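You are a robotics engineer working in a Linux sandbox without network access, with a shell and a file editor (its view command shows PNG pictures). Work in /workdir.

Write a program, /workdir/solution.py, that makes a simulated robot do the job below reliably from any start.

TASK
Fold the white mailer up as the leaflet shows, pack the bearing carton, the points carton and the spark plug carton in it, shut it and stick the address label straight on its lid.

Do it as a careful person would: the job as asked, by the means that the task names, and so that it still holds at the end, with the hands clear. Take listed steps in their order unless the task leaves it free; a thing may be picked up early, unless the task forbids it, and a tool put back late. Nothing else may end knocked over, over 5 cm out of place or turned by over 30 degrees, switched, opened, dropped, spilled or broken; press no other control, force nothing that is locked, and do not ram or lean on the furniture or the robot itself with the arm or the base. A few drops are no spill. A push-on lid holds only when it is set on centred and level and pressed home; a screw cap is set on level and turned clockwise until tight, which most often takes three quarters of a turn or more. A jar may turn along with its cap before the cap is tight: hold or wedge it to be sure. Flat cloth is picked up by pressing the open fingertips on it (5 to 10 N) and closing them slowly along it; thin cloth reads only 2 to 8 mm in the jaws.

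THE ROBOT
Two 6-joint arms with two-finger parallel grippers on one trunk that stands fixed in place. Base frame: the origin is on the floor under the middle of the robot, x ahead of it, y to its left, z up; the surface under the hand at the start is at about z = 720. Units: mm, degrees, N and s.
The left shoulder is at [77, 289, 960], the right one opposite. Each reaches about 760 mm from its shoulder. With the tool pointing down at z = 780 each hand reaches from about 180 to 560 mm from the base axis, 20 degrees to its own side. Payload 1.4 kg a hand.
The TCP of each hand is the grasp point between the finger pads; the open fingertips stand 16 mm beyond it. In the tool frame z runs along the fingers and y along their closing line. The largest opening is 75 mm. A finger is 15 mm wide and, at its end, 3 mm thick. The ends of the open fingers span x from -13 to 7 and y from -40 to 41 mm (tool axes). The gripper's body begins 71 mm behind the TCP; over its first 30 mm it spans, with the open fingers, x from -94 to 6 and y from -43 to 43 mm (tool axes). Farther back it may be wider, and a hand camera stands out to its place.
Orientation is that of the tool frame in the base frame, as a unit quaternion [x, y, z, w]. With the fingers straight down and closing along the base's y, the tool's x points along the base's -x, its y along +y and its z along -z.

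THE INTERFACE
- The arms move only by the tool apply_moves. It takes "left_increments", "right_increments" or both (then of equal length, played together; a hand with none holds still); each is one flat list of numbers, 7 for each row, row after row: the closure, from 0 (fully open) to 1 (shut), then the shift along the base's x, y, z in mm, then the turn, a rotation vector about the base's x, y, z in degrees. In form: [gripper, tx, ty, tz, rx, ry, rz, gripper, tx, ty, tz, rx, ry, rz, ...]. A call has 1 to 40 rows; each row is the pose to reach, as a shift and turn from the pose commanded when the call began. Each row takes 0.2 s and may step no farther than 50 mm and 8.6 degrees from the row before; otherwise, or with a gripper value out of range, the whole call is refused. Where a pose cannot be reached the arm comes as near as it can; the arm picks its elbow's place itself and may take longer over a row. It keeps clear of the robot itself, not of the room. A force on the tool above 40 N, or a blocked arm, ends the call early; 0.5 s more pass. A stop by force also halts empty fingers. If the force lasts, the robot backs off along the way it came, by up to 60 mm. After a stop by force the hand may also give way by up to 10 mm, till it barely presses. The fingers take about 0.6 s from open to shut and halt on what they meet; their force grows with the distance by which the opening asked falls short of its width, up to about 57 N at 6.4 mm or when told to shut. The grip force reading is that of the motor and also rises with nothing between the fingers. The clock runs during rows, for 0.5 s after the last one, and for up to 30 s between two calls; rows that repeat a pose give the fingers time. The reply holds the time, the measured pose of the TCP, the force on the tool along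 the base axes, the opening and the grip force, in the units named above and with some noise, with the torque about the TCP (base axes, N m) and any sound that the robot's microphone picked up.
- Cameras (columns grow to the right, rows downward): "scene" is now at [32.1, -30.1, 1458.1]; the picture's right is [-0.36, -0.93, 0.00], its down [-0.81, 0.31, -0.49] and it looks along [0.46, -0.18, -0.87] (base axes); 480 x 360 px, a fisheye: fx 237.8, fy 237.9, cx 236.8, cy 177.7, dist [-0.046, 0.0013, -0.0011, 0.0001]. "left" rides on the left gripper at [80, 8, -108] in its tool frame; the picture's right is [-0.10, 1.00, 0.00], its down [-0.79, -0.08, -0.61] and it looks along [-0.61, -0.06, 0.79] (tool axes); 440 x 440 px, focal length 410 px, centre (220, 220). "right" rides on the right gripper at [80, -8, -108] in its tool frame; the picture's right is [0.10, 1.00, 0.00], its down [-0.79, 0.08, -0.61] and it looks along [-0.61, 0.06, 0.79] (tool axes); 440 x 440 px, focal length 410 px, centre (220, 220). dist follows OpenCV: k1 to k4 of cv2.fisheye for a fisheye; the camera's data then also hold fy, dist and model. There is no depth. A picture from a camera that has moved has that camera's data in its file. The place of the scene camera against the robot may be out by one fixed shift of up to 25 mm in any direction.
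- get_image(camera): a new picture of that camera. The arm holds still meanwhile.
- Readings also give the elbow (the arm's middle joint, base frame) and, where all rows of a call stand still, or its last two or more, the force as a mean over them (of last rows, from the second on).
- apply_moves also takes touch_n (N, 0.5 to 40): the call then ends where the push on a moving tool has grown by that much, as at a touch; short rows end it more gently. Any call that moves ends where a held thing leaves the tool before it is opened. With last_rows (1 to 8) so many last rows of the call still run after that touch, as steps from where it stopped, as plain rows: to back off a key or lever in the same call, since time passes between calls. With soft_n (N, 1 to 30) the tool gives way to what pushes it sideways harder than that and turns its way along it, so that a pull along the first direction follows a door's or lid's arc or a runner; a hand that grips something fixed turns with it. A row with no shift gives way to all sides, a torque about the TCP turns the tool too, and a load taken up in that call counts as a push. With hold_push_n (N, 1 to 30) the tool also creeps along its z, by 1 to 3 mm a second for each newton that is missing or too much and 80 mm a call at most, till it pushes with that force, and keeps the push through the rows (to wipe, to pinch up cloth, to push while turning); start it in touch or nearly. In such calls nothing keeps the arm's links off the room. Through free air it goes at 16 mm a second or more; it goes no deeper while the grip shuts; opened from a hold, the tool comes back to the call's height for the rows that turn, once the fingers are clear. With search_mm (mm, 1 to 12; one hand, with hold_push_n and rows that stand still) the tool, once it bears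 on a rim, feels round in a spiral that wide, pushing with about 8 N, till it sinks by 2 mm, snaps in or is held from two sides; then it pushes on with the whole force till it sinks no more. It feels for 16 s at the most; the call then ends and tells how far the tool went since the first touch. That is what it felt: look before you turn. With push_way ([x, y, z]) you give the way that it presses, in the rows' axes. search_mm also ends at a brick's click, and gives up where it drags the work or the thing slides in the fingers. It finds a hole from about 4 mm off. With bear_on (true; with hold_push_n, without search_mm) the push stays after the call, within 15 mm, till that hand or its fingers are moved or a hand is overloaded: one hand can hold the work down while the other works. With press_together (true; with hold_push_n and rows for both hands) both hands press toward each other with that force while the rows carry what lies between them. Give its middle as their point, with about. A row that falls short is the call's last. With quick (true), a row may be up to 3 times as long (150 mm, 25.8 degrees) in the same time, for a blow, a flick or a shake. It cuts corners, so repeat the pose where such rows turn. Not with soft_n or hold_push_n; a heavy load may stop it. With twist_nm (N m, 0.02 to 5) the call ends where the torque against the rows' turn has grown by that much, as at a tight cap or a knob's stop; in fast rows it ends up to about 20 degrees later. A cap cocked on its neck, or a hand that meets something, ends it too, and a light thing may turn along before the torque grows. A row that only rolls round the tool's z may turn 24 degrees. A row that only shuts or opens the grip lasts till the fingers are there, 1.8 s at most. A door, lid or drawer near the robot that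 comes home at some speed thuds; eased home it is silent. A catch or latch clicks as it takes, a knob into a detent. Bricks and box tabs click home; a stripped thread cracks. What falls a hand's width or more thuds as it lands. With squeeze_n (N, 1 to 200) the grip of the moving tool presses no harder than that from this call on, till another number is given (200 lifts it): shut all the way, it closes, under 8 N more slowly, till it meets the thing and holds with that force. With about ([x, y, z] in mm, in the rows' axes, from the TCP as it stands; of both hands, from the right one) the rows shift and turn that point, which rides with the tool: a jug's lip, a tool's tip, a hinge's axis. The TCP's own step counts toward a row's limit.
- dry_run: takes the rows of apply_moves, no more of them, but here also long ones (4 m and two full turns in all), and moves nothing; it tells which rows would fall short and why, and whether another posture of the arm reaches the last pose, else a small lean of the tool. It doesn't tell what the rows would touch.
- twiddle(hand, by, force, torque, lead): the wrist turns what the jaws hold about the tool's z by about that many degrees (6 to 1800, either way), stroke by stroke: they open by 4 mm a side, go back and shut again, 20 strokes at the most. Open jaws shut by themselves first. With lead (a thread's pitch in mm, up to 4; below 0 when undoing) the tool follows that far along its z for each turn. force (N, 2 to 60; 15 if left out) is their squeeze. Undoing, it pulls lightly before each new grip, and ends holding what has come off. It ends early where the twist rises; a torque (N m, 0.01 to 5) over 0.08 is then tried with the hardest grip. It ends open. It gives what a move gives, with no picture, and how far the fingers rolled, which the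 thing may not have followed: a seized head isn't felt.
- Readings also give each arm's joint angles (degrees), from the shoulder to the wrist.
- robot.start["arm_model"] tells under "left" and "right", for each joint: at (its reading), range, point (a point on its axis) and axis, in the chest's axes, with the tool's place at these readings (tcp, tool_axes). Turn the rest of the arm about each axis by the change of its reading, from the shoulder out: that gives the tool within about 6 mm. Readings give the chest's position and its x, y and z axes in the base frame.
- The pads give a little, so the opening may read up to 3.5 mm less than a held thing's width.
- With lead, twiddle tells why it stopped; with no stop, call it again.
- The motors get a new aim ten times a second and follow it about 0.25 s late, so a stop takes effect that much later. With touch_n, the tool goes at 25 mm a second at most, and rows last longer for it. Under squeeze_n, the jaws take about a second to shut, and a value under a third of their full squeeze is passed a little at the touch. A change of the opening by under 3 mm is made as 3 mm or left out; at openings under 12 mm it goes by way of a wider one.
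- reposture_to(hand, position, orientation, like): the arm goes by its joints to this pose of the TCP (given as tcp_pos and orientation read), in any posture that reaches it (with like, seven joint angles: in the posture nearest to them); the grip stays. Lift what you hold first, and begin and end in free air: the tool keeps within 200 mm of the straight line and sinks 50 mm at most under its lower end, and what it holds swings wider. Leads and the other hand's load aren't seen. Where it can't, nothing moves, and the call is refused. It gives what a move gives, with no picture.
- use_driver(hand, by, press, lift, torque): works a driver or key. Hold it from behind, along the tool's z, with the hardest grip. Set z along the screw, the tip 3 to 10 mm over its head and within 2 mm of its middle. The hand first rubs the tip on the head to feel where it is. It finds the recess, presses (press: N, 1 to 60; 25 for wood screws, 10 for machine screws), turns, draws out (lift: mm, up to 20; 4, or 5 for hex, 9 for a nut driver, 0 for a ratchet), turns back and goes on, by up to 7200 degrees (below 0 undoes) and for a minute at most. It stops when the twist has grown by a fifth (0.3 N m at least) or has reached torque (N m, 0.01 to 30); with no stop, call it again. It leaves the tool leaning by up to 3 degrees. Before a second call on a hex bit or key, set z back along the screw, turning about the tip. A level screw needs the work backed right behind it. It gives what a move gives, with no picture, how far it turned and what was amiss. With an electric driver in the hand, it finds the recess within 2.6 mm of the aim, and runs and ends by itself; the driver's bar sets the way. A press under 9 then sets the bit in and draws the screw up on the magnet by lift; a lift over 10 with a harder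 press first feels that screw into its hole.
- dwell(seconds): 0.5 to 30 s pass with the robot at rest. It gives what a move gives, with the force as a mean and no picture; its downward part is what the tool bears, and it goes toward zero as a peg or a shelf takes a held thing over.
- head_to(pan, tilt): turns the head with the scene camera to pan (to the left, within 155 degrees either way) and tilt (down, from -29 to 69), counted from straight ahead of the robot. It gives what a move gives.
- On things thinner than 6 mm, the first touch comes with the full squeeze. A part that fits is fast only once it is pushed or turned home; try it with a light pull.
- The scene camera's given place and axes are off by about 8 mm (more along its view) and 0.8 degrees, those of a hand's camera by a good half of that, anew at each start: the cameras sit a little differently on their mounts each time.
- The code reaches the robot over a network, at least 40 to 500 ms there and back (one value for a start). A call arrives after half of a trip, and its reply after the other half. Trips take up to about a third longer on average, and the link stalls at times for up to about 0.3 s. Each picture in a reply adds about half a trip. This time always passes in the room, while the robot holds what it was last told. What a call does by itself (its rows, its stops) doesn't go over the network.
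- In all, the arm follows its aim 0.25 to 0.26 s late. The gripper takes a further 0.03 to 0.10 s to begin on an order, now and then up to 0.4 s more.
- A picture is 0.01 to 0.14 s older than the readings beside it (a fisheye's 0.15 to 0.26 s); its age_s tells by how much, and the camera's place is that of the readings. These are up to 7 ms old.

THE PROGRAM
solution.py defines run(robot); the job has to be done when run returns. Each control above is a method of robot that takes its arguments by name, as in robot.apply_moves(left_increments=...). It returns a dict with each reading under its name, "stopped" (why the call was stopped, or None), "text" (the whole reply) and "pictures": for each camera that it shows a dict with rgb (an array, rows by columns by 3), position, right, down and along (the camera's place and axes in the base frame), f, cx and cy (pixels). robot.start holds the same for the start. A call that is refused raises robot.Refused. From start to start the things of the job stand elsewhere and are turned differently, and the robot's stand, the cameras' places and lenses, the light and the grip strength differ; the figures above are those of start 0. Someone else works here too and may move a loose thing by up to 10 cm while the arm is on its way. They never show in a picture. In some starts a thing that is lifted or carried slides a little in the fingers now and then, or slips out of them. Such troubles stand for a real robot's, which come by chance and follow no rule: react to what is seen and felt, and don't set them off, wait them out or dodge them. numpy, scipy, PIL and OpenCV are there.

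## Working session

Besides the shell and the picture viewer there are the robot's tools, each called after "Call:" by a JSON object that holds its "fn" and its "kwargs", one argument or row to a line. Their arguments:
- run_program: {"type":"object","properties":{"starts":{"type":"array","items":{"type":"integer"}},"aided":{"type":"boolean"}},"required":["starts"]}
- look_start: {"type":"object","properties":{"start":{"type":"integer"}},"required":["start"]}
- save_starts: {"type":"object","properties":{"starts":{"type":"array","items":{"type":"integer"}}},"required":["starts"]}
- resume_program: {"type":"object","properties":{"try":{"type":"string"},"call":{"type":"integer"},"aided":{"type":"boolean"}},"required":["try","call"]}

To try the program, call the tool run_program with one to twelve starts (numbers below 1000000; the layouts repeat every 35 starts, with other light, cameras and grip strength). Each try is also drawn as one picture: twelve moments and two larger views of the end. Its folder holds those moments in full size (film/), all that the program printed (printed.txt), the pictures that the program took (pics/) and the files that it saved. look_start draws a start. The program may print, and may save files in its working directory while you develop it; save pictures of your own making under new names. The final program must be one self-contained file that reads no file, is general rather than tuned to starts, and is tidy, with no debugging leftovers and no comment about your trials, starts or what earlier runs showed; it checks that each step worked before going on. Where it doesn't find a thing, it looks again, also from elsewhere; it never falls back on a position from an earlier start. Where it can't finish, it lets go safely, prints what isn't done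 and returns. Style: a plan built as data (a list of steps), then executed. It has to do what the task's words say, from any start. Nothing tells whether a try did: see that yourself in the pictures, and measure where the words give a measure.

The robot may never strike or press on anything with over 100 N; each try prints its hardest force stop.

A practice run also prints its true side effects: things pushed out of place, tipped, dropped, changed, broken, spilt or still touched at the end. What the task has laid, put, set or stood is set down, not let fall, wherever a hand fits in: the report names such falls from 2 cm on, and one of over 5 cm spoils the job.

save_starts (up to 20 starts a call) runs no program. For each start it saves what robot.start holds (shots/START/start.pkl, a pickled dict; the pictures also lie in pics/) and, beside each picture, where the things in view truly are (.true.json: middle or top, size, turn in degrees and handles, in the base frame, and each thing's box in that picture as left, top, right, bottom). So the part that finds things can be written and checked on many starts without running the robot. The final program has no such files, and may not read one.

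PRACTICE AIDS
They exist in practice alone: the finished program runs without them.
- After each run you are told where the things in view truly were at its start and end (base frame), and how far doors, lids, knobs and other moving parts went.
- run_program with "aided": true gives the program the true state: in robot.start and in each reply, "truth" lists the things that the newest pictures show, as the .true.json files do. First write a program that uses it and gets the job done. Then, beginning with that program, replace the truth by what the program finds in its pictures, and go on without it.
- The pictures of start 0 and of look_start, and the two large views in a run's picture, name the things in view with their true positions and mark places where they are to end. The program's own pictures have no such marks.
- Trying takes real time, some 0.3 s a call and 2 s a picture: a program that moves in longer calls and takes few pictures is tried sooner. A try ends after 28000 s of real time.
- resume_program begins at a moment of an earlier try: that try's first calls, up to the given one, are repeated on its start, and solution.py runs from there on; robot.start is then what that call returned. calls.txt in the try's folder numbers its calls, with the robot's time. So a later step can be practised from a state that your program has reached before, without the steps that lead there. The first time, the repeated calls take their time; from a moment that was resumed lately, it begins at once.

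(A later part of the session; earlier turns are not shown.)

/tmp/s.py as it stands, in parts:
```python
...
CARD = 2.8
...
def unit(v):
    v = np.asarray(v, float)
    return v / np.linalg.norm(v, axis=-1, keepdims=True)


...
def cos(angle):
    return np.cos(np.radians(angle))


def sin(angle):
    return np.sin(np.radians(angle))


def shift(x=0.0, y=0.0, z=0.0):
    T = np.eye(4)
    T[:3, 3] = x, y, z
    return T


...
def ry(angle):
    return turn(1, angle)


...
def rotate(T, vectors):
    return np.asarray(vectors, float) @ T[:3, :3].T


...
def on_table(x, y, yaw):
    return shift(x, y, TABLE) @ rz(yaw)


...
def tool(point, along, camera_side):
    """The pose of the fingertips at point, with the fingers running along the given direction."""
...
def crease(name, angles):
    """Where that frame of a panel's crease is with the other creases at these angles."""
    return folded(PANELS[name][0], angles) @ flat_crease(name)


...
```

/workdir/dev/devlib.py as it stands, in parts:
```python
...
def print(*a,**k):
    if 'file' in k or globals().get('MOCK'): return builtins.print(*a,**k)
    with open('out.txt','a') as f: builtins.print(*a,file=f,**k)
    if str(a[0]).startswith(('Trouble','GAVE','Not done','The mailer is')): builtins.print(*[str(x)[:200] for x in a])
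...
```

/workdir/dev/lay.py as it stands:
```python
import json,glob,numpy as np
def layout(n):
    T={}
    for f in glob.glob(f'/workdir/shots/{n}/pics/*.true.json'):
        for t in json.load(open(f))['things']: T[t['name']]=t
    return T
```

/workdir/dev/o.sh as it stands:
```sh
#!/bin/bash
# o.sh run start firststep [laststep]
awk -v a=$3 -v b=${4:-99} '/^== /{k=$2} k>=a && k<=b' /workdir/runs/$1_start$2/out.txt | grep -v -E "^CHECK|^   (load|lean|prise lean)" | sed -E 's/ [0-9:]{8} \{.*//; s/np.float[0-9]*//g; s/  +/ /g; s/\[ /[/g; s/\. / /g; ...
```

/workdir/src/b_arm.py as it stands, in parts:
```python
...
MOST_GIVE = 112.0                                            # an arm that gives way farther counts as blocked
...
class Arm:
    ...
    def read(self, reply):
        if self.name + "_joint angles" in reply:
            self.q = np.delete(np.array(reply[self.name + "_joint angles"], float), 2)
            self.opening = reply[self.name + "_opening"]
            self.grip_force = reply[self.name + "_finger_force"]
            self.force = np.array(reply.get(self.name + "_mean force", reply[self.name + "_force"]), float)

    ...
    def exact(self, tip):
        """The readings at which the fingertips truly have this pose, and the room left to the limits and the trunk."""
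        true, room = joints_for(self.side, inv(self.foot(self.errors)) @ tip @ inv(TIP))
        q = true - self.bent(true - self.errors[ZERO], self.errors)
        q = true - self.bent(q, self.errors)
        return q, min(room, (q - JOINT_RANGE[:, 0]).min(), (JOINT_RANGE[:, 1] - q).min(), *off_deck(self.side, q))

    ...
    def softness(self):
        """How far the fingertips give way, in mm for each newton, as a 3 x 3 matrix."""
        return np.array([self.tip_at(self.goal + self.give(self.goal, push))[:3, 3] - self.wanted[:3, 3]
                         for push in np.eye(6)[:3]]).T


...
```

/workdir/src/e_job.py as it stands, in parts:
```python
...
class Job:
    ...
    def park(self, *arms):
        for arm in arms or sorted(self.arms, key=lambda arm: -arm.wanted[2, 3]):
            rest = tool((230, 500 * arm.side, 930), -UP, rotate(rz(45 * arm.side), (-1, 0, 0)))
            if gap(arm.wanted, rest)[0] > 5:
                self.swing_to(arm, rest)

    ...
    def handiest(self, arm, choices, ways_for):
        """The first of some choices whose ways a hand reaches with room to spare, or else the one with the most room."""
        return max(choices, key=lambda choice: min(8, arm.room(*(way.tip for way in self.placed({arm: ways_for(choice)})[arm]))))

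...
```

```bash
cd /workdir; cat src/b_box.py; cat /tmp/st.py; sed -n 1,200p dev/mock.py
```

```text
# ---------------------------------------------------------------- the mailer

def mirrored(half):
    return list(half) + [(-x, y) for x, y in half[::-1] if x]


def flipped(outline, sx=1, sy=1):
    return [(sx * x, sy * y) for x, y in outline[::sx * sy]]


def list_panels():
    """Each panel of the flat blank: its parent, a point of its crease, the way it runs from there, its outline."""
    panels = {
        "floor": (None, None, None, mirrored([(103.3, -61.5), (103.3, 61.5)])),
        "front": ("floor", (0, -61.5), (0, -1), mirrored(
            [(0, -111.5), (4, -112.3), (7.2, -114.5), (9.3, -118), (10, -122.3), (99.8, -122.3), (99.8, -61.5)])),
        "back": ("floor", (0, 61.5), (0, 1), mirrored([(99.8, 61.5), (99.8, 122.4)])),
        "lid": ("back", (0, 122.4), (0, 1), mirrored([(92, 122.4), (92, 242.4)])),
        "tuck": ("lid", (0, 242.4), (0, 1), mirrored(
            [(87.8, 242.4), (87.8, 277), (86.3, 283.5), (82, 290), (76, 294.8), (68, 297.3)]))}
    ear = [(99.8, 64.3), (153.7, 64.3), (157.6, 68), (157.6, 104.2), (133, 118.4), (99.8, 120.7)]
    for side, s in (("left", -1), ("right", 1)):
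        for name, parent, x, outline in (
                ("front ear", "front", 99.8, flipped(ear, 1, -1)), ("back ear", "back", 99.8, ear),
                ("outer", "floor", 103.3, [(103.3, -63.3), (164.3, -63.3), (164.3, 63.3), (103.3, 63.3)]),
                ("top", side + " outer", 164.3, [(164.3, -59), (171.1, -59), (171.1, 59), (164.3, 59)]),
                ("inner", side + " top", 171.1, [(171.1, -59), (230.3, -56), (230.3, 56), (171.1, 59)]),
                ("wing", "lid", 92, [(92, 123.5), (97, 123.5), (101, 126.7), (109, 130.6), (115.3, 135.3), (121.7, 141.5),
                                     (133.6, 157), (144.2, 176), (144.2, 217.7), (92, 235.8)])):
            panels[side + " " + name] = parent, (s * x, 0), (s, 0), flipped(outline, s)
    return panels


PANELS = list_panels()


def flat_crease(name):
    """A frame on a panel's crease in the flat blank: x runs out along the panel, z to the mailer's inside."""
    _, point, way, _ = PANELS[name]
    return shift(*point, CARD / 2) @ rz(np.degrees(np.arctan2(way[1], way[0])))


def folded(name, angles):
    """The pose that takes a panel's points from the flat blank to their place with the creases at these angles."""
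    if PANELS[name][0] is None:
        return np.eye(4)
    return crease(name, angles) @ ry(-angles.get(name, 0.0)) @ inv(flat_crease(name))


def crease(name, angles):
    """Where that frame of a panel's crease is with the other creases at these angles."""
    return folded(PANELS[name][0], angles) @ flat_crease(name)


import sys; sys.argv=['x','24']
src=open('/workdir/dev/mock.py').read(); head,main=src.split('#MAIN'); exec(head)
setup=main.split("for n in eval('['+sys.argv[1]+']'):\n")[1].split("    job.park()")[0]
import textwrap
tiles=[]
for n in eval(os.environ.get('LS','range(35)')):
    exec(textwrap.dedent(setup)); room=distance_to(job.clutter)
    print(n,*['(%3.0f %3.0f %4.0f c%.0f)'%(P[0,3],P[1,3],yaw_of(P),s.rating(job)(P)) for s in STATIONS for P in [s.place(job)]])
    im=np.zeros(GRID.shape[:2]+(3,),np.uint8); im[job.table]=(60,90,140); im[job.clutter]=(0,0,255)
    im[footprint([laid(FLAT.place(job),BLANK)])]+=np.uint8(100); im=cv2.resize(im,None,fx=1.5,fy=1.5,interpolation=0); cv2.putText(im,str(n),(5,20),0,0.6,(255,255,255)); tiles.append(im)
while len(tiles)%4: tiles.append(0*tiles[0])
cv2.imwrite('/workdir/v/a.png',np.vstack([np.hstack(tiles[i:i+4]) for i in range(0,min(len(tiles),8),4)]))
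"""offline run of the plan with an ideal robot and ideal sight: mock.py layouts [first last] ; V=1 for clearances"""
import sys,os,time,numpy as np
sys.path.insert(0,'/workdir/dev'); os.makedirs('/tmp/mock',exist_ok=True); os.chdir('/tmp/mock')
from lay import layout
G={'__name__':'sol'}; exec(compile(open(os.environ.get('SOL','/workdir/solution.py')).read(),'solution.py','exec'),G); globals().update({k:v for k,v in G.items() if not k.startswith('__') and k!='print'})
G['MOCK']=True; V=int(os.environ.get('V',0))
def call(s,control,**a):
    for arm in s.arms: arm.q=arm.goal.copy(); arm.opening=arm.width or (60 if any(f.name=="prise" for f in __import__("traceback").extract_stack()) else 0)
    s.heard+='click'; return {'stopped':None}
Rig.call=call; Rig.wait=lambda s,seconds=0:None; Rig.settle=lambda s,*a,**k:None
G['brief']=G['show']=G['save']=G['check_held']=G['log_view']=lambda *a,**k:None
Job.look=lambda s,arm=None:type('V',(),dict(foreign=None,light=0,free=1,project=lambda s,p:p,cover=lambda s,f:np.zeros((9,9))))(); G['is_white']=lambda *a:False; Carton.find_at=lambda s,v,f,*a:f; Job.locate=lambda s,*a,**k:None; Job.calibrate=lambda s,n:None; Job.map_table=lambda s:None; Job.sight_blank=lambda s:(s.frame,0)
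Job.fit=lambda s,v,f,u:(f,{'lid':90},1); Job.find=lambda s,finder,what:s.label if what=='label' else finder.__self__.frame
Carton.find=lambda s,v,w:s.frame; Carton.note=0; G['fit_place']=lambda v,i,f,frame,rise=0:(frame,1); G['seek']=lambda v,p,f,*a:f; Carton.coloured=lambda *a:(1,0)
G['sample']=(lambda f:lambda im,uv:f(im,uv) if np.ndim(im) else np.ones(uv.shape[:2],np.float32))(sample)
def links(side,q):
    P=chain(side,q)[1]
    return np.vstack([np.linspace(P[2],P[3],16),np.linspace(P[3],P[4],5)])
def cloud(side,q,w,fingers):
    p,n=hand_cloud(side,w); keep=np.ones(len(p),bool) if fingers else ~np.isin(n,('f1','f2'))
    return apply(chain(side,q)[0],p[keep]),n[keep]
def hgap(qa,wa,qb,wb,fingers):
    if np.linalg.norm((chain(1,qa)[0]-chain(-1,qb)[0])[:3,3])>480: return 999,''
    a,na=cloud(1,qa,wa,fingers); b,nb=cloud(-1,qb,wb,fingers); la,lb=links(1,qa),links(-1,qb); ta,tb=cKDTree(a),cKDTree(b)
    d,i=ta.query(b,distance_upper_bound=120); j=d.argmin(); out=[(d[j],na[min(i[j],len(a)-1)]+'/'+nb[j])]
    d,i=ta.query(lb); out.append((d.min()-35,na[i[d.argmin()]]+'/link')); d,i=tb.query(la); out.append((d.min()-35,'link/'+nb[i[d.argmin()]]))
    out.append((cKDTree(la).query(lb)[0].min()-70,'link/link'))
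    return min(out)
_send=Rig.send; _move=G['_rmove']
BL=[]
def move(s,paths,speed=120.0,**o):
    BL.clear()
    before={arm:(arm.goal,arm.aim,arm.width) for arm in s.arms}; sent={}; n0=len(LEANS); trace={arm:[] for arm in s.arms}; give=Arm.give
    def g(arm,q,f):
        if sys._getframe(1).f_code.co_name=='move': trace[arm].append(q); BL.append((round(40+6*max(1.3*np.linalg.norm(f[:3])-1.5,0)-12-gap(chain(arm.side,q)[0],chain(arm.side,q+give(arm,q,1.3*f))[0])[0]),arm.name[0],round(np.linalg.norm(f[:3]),1)))
        return give(arm,q,f)
    Arm.give=g; Rig.send=lambda s,aims,**o:sent.update(aims)
    try: _move(s,paths,speed,**o)
    finally: Arm.give=give; Rig.send=_send
    n=max(map(len,sent.values())); job=JOBS[0]; notes={}; gc=gw=gm=(999,'')
    things=[(c.name[:5],cKDTree(face_points(c.faces(c.frame),5))) for c in job.cartons]+[('feeder',cKDTree(face_points(feeder_faces(job.label),6)))]
    for k in sorted(set(range(0,n,max(1,n//int(os.environ.get("N",6)))))|{n-1}) if V else ():
        st=[(trace[a][k],*sent[a][k]) if a in sent else before[a] for a in s.arms]
        true=[x[0]+a.bent(x[0],a.errors) for a,x in zip(s.arms,st)]
        gc=min(gc,hgap(st[0][1],st[0][2],st[1][1],st[1][2],False)); gw=min(gw,hgap(true[0],st[0][2],true[1],st[1][2],True))
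        if len(sent)==1:
            i=int(s.left in sent); gm=min(gm,(*hgap(st[0][i],st[0][2],st[1][1-i],st[1][2],False),k,n))
        for a,x in zip(s.arms,st):
            if a not in sent: continue
            dq=np.abs(x[1]-x[0]).max()
            if dq>11: notes[a.name[0]+' LOAD']=min(notes.get(a.name[0]+' LOAD',(99,)),(-dq,''))
            p=apply(a.tip_at(x[0])@inv(TIP),hand_cloud(a.side,x[2])[0][::3])
            for nm,tree in things:
                d=tree.query(p,distance_upper_bound=9)[0].min()
                if d<8 and not any(f.name in('pick','set_down','pack','move_aside','put_down') and getattr(sys._getframe(i).f_locals.get('carton'),'name','')[:5]==nm for i,f in enumerate(__import__('traceback').extract_stack()[::-1])): notes[a.name[0]+' '+nm]=min(notes.get(a.name[0]+' '+nm,(99,)),(d,''))
            ang=getattr(job,'assume',None)
            if ang is not None and V>1:
                for c in clearances(a.side,a.tip_at(x[0]),x[2],ang((k+1)/n) if callable(ang) else ang,job.frame,near=6):
                    key,_,v=c.partition('='); key,_,at=key.partition('@'); key=a.name[0]+' '+key
                    if 'ROOM' not in key: notes[key]=min(notes.get(key,(99,)),(float(v.split()[0]) if v else 0,at))
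    for a in sent: a.aim,a.width=sent[a][-1]
    call(s,'')
    t=' '.join((['MIX %.0f %s %d/%d'%gm] if gm[0]<30 else [])+['cmd %.0f %s'%gc]*int(gc[0]<25)+['true %.0f %s'%gw]*int(gw[0]<15)+['[%s%s %.0f]'%(k,'@'+v[1] if v[1] else '',v[0]) for k,v in notes.items()])
    lean=max(LEANS[n0:],key=lambda l:l[1],default=('',0))
    if lean[1]>(5 if V else 10): t+=' lean %s %.0f'%lean
    if min(BL)[0]<8: t+=' BLOCK %d %s %s'%min(BL)
    if t: print('    %s:'%'/'.join('%s%d'%(f.name[:9],f.lineno) for f in __import__('traceback').extract_stack()[-4:] if f.filename=='solution.py' and f.name not in ('move','follow','swing','draw_back','swing_to')),t)
Rig.follow=lambda s,paths,most=6,speed=80,**o:move(s,paths,speed,**o)
Rig.move=move
_drag=drag; _shove=shove
def drag(job,T): print('    drag',T[:2,3].round(),round(yaw_of(T))); _drag(job,T)
def shove(job,a,T): print('    shove',a.name,T[:2,3].round(),round(yaw_of(T))); _shove(job,a,T)
G['drag']=drag; G['shove']=shove
#MAIN
first,last=map(int,sys.argv[2:4]) if len(sys.argv)>3 else (0,99)
for n in eval('['+sys.argv[1]+']'):
    class R: start=pickle.load(open(f'/workdir/shots/{n}/start.pkl','rb')); Refused=KeyError
    job=Job(Spy(R())); JOBS[:]=[job]; T=layout(n); t0=time.time()
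    fr=lambda name,d,turn=0:on_table(*T[name]['centre'][:2],T[name]['yaw']+turn) if name in T else on_table(*d)
    job.frame=fr('white mailer',None); job.label=shift(z=75)@fr('address label',(560,-330,0),90)
    for c,d,turn in zip(job.cartons,((585,336,10),(520,-200,0),(600,420,0)),(0,90,0)): c.frame=fr(c.name,d,turn)
    edge=min([300]+[c.frame[0,3]-38 for c in job.cartons]+[job.frame[0,3]-110])
    job.table=(GRID[...,0]>edge)&(GRID[...,0]<1000)&(np.abs(GRID[...,1]-job.frame[1,3])<600)
    ex,e0,e1={27:(850,-150,250),16:(810,-200,200),17:(840,-200,200),15:(800,-300,130),6:(715,-90,380),12:(700,-230,200),13:(690,-220,130),14:(650,-250,130),20:(705,-70,360),25:(720,-100,300),11:(735,-200,250),33:(735,-100,300),23:(745,-150,250),10:(735,-200,280),32:(735,-100,300)}.get(n,(765,-300,300)); job.tall=(GRID[...,0]>ex)&(GRID[...,0]<950)&(GRID[...,1]>e0)&(GRID[...,1]<e1)
    job.clutter=footprint(laid(*f) for f in feeder_faces(job.label)+label_faces(job.label))|job.tall
    if os.path.exists('/workdir/dev/map_%d.pkl'%n): vars(job).update(pickle.load(open('/workdir/dev/map_%d.pkl'%n,'rb')))
    job.survey.tips={a:(View(R.start['pictures'][a.name]),0) for a in job.arms}
    job.park(); print('#### layout',n,[(round(P[0,3]),round(P[1,3]),round(yaw_of(P))) for s in STATIONS for P in [s.place(job)]])
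    for k,step in enumerate(make_plan(job)):
        if k>last: break
        job.assume=dict(job.angles)
        if k<first:
            job.angles.update({3:{"right inner":19},4:{"left inner":19},5:{"front":11},7:{"left wing":14},9:{"left front ear":92,"left back ear":92},11:{"right front ear":92,"right back ear":92}}.get(k,{}))
            if step.at: job.frame=step.at.place(job)
            if k>=19: job.angles.update(lid=75 if k==19 else 90,tuck=95)
            if k==2:
                for c,p in zip(job.cartons,((500,480,20),(340,-420,-20),(370,480,20))): c.frame=on_table(*p)
            if step.action is pack: job.cartons.remove(step.arguments[0])
            job.angles.update({m:u[0] for m,u in step.bends.items()}); continue
        if V: print('  ==',k,step.title)
        if os.environ.get('MOVE') and k==int(os.environ.get('AT',22)): job.frame=on_table(*eval(os.environ['MOVE']))
        LOADS.clear()
        try: step.do(job); os.environ.get('L') and print('  load',k,step.title,[max([l[1:] for l in LOADS if l[0]==n],default=0) for n in ('left','right')])
        except Failed as e: print('  FAILED',k,step.title,e,[(f.name,f.lineno) for f in __import__('traceback').extract_tb(e.__traceback__)][2:-1]); job.assume=None; let_go(job); job.angles.update({m:u[0] for m,u in step.bends.items()})
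    print('   %.0f s'%(time.time()-t0))
```

```bash
cd /workdir; grep -h -A3 "prise press" runs/105_start*/out.txt | cut -c1-200 | grep -v '^--' | head -5; for s in runs/105_start*; do echo $s; W=200 dev/o.sh 105 ${s##*start} 7 7 2>/dev/null | grep -E "prise press|caught|prised" | cut -c1-170; done
```

```text
   prise press 22.0 -20
[398] caught r [198.6  -2.7   4.2] F[ 1.3 -3.1 23. ] w64 g12 
[400] prised r [193.5  -3.7  25.5] F[ 0.5 -2.6 20.8] w59 g11 fW=0 RinW=42 RWtop=2  [411,17,722] -88
[407] at [413.  16.] -88.2 share 0.99 err [ 2.2 -2.  -0.2]
   prise press 22.0 -20
runs/105_start35
 prise press 15.8 -34
[613] caught l [-117.2 190.4 5.5] F[-1.7 -4.7 15.9] w58 g10 
[615] prised l [-116.3 189.5 20.6] F[-1.5 -3.9 13.4] w47 g12 LinW=20 Llidwing=33 LWtop=0 [418,23,722] -89
runs/105_start45
 prise press 16.2 -30
[549] caught l [-118 185.8 1.4] F[-0.9 -1.3 14.5] w50 g11 
[551] prised l [-107.8 187.7 4 ] F[-0.3 -0.7 8.8] w0 g0 fW=90 LinW=20 Llidwing=0 [411,23,722] -89
 prise press 16.2 -30
[589] caught l [-127.6 189.3 2.7] F[-0.6 -0.4 12.5] w0 g41 
[589] prised l [-127.6 189.3 2.7] F[-0.6 -0.4 12.5] w0 g41 LinW=20 Llidwing=0 LWtop=0 [410,21,722] -90
 prise press 16.0 -30
[627] caught l [-123.3 186.3 2.6] F[-1.3 -1.9 13.9] w41 g10 
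[629] prised l [-110 188 3.8] F[-0.2 0.2 8.3] w0 g3 LinW=20 Llidwing=0 [412,21,722] -90
 prise press 16.0 -30
[668] caught l [-127.5 188.1 3 ] F[-1.1 -0.5 12.4] w0 g5 
[668] prised l [-127.5 188.1 3 ] F[-1.1 -0.5 12.4] w0 g5 LinW=20 Llidwing=0 LWtop=0 [409,18,722] -92
 prise press 15.8 -30
[707] caught l [-120.3 187.8 2.2] F[-0.8 -0.4 14.9] w44 g10 
[709] prised l [-106.9 189.1 4.1] F[-0.5 -0.4 8.2] w1 g0 LinW=20 Llidwing=0 LWtop=0 [410,16,722] -92
runs/105_start46
 prise press 19.2 -26
[417] caught l [-116.7 190.7 4.6] F[-1.2 -3.7 19.2] w56 g12 
[419] prised l [-118.7 190.9 21 ] F[-1.5 -3.1 17.2] w48 g14 LinW=20 Llidwing=33 LWtop=0 [411,79,722] -86
runs/105_start50
 prise press 15.9 -34
[437] caught l [-121.4 190.4 6.8] F[-1.8 -4.7 15.2] w50 g12 
[439] prised l [-116.4 189.7 21.9] F[-0.5 -1.1 12.6] w47 g10 LinW=20 Llidwing=32 [417,16,722] -90
runs/105_start52
runs/105_start58
 prise press 16.6 -30
[374] caught l [-120.1 188.8 4.5] F[-0.5 -1.3 14.9] w50 g12 
[376] prised l [-115.9 188.9 18.9] F[0.2 -0.3 13.1] w48 g12 LinW=20 Llidwing=32 LWtop=0 [425,58,722] -87
runs/105_start61
 prise press 22.7 -18
[535] caught l [-118.1 188.7 4 ] F[-2.1 -2.9 21.9] w50 g15 
[537] prised l [-117.2 188.3 19.8] F[-0.5 -1 20.4] w48 g16 LinW=20 Llidwing=32 LWtop=0 [399,176,722] -71
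runs/105_start62
 prise press 16.3 -30
[389] caught l [-114.6 190.8 5.2] F[-1.6 -4 16 ] w58 g10 
[391] prised l [-113.9 191.1 20.7] F[-1 -3 13.5] w46 g13 LinW=20 Llidwing=33 LWtop=0 [417,35,722] -92
runs/105_start64
 prise press 16.4 -34
[413] caught l [-116.5 187.7 5.3] F[-1.9 -4.3 16.3] w57 g10 
[415] prised l [-116.5 188.6 21 ] F[-1.5 -3.7 13.6] w47 g13 LinW=20 Llidwing=33 LWtop=0 [410,24,722] -89
runs/105_start65
 prise press 15.6 -34
[395] caught l [-118.1 189 5.7] F[-1.6 -3.4 13.9] w56 g10 
[397] prised l [-116.6 188.8 20.2] F[-1.5 -3.4 12.6] w47 g10 LinW=20 Llidwing=32 LWtop=0 [420,24,722] -90
runs/105_start66
 prise press 16.9 -34
[382] caught l [-117.5 188.5 7.2] F[-1.9 -4.8 16.1] w55 g11 
[384] prised l [-115 189.4 22.4] F[-0.7 -2.9 14.2] w48 g10 LinW=20 Llidwing=32 LWtop=0 [414,25,722] -89
runs/105_start69
 prise press 13.2 -38
[494] caught l [-123.3 190.6 5 ] F[-1.9 -2.3 12.5] w39 g10 
[496] prised l [-109.6 186.3 4.9] F[-0.8 -0.6 6.2] w0 g0 fW=82 LinW=20 Llidwing=0 [397,-34,722] -101
 prise press 13.3 -38
[535] caught l [-130.8 191.2 5.1] F[-0.8 -0.8 10.7] w0 g2 
[535] prised l [-130.8 191.2 5.1] F[-0.8 -0.8 10.7] w0 g2 fW=82 LinW=20 Llidwing=0 [393,-38,722] -103
 prise press 13.3 -38
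[574] caught l [-123.8 190.3 4.1] F[-1.6 -2.4 11.9] w40 g10 
[576] prised l [-111.9 187.2 5 ] F[-0.8 -0.1 6.2] w0 g0 LinW=20 Llidwing=0 [396,-33,722] -101
 prise press 13.3 -38
[615] caught l [-130.1 191.7 5.5] F[-1.7 -1.6 10.6] w0 g5 
[615] prised l [-130.1 191.7 5.5] F[-1.7 -1.6 10.6] w0 g5 LinW=20 Llidwing=0 [390,-38,722] -103
 prise press 13.4 -38
[654] caught l [-121.5 187.5 4.2] F[-1.2 -1.8 13.2] w42 g8 
[656] prised l [-109.7 186 5.1] F[-0.9 -0.5 6.3] w0 g3 LinW=20 Llidwing=0 [392,-32,722] -101
```

```bash
cd /workdir; cat > /tmp/wg.py <<'E'
import sys; sys.argv=['x','24']
src=open('/workdir/dev/mock.py').read(); head,main=src.split('#MAIN'); exec(head)
setup=main.split("for n in eval('['+sys.argv[1]+']'):\n")[1].split("    job.park()")[0]
import textwrap
n=10; exec(textwrap.dedent(setup))
def wing(T,along=-188):
    job.frame=T; arm=job.left; hinge=crease("left wing",{}); reach=52.2; behind=9
    def leaning(lean,a):
        chord = np.array([reach * cos(a) + behind, reach * sin(a) - CARD])
        return (hinge @ shift(- behind, along, CARD / 2 + 5 * abs(sin(lean))) @ ry(-np.degrees(np.arctan2(chord[1], chord[0])))
                @ tool((np.linalg.norm(chord) / 2, 0, 0), (0, sin(lean), -cos(lean)), (0, 1, 0)))
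    lean = job.handiest(arm, range(-2,-39,-4), lambda lean: [leaning(lean, 0), leaning(lean, 36)])
    arm.goal=arm.exact(T@leaning(lean,0))[0]
    d=unit(rotate(hinge,(0,sin(lean/3.5),-1)))
    return lean, MOST_GIVE/np.linalg.norm(arm.softness()@rotate(T,d))
for yaw in (-100,-90,-80,-70,-60):
    print('yaw',yaw)
    for x in (340,360,380,400,420):
        print(x,*['%4d/%2.0f'%wing(on_table(x,y,yaw)) for y in range(-40,201,40)])
E
python3 /tmp/wg.py; LS="[10,34,17,0,15,23,29,30]" python3 /tmp/st.py
```

```text
yaw -100
340  -30/17  -26/18  -18/22  -14/24  -10/26   -6/28   -2/29
360  -34/15  -26/18  -22/19  -18/21  -14/23  -10/25   -6/27
380  -38/14  -30/16  -26/18  -22/19  -18/21  -14/23  -14/23
400  -38/14  -34/15  -30/16  -26/17  -22/19  -18/20  -18/20
420  -38/13  -38/13  -34/14  -30/16  -26/17  -22/18  -22/18
yaw -90
340  -26/19  -22/21  -18/23  -10/27   -6/29   -6/30   -2/31
360  -30/17  -26/19  -22/21  -14/24  -10/26  -10/27   -6/28
380  -34/16  -30/17  -26/19  -18/22  -14/23  -14/24  -10/25
400  -38/15  -34/16  -26/18  -22/19  -18/21  -18/21  -14/23
420  -38/14  -38/14  -30/16  -26/17  -22/19  -22/19  -18/20
yaw -80
340  -26/21  -18/24  -14/27   -6/31   -6/32   -2/34   -2/34
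360  -30/19  -22/22  -18/24  -14/26  -10/29   -6/30   -6/30
380  -34/17  -26/20  -22/21  -18/23  -14/25  -10/27  -10/27
400  -38/16  -30/18  -26/19  -22/21  -18/22  -14/24  -14/24
420  -38/15  -34/16  -30/17  -26/19  -22/20  -18/21  -18/21
yaw -70
340  -18/26  -14/29   -6/33   -2/36   -2/37   -2/37   -2/37
360  -26/22  -18/25  -14/28   -6/32   -6/33   -2/34   -2/34
380  -30/20  -22/23  -18/25  -14/27  -10/29   -6/31   -6/30
400  -34/18  -26/21  -22/22  -18/24  -14/26  -14/26  -10/27
420  -38/17  -34/18  -26/20  -22/21  -18/23  -18/23  -18/23
yaw -60
340  -14/30   -6/35   -2/39   -2/41   -2/42   -2/42   -2/41
360  -18/27  -14/30   -6/35   -2/37   -2/38   -2/38   -2/38
380  -26/24  -18/27  -10/31   -6/33   -6/34   -2/35   -2/34
400  -30/22  -22/24  -18/26  -14/28  -10/30  -10/30  -10/30
420  -38/19  -30/21  -22/23  -18/25  -18/25  -14/26  -14/26
10 (404  20  -90 c1) (404  20  -90 c1) (415  10  -90 c0) (395  30  -89 c0) (440   0  -90 c0)
34 (386 -40 -101 c9) (386 -40 -101 c9) (415  10  -90 c0) (389  90  -88 c3) (440   0  -90 c0)
17 (448  20  -90 c7) (416  20  -90 c0) (415  10  -90 c0) (395   0  -90 c0) (440   0  -90 c0)
0 (416  20  -90 c0) (416  20  -90 c0) (415  10  -90 c0) (395  10  -90 c0) (440   0  -90 c0)
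15 (418  20  -90 c0) (416  20  -90 c0) (415  10  -90 c0) (395  20  -90 c0) (440   0  -90 c0)
23 (416  50  -86 c0) (416  50  -86 c0) (415  10  -90 c0) (395 130  -86 c6) (440   0  -90 c0)
29 (416  20  -90 c0) (416  20  -90 c0) (415  10  -90 c0) (389  50  -89 c1) (440   0  -90 c0)
30 (416  20  -90 c0) (416  20  -90 c0) (415  10  -90 c0) (389  70  -88 c2) (440   0  -90 c0)
```

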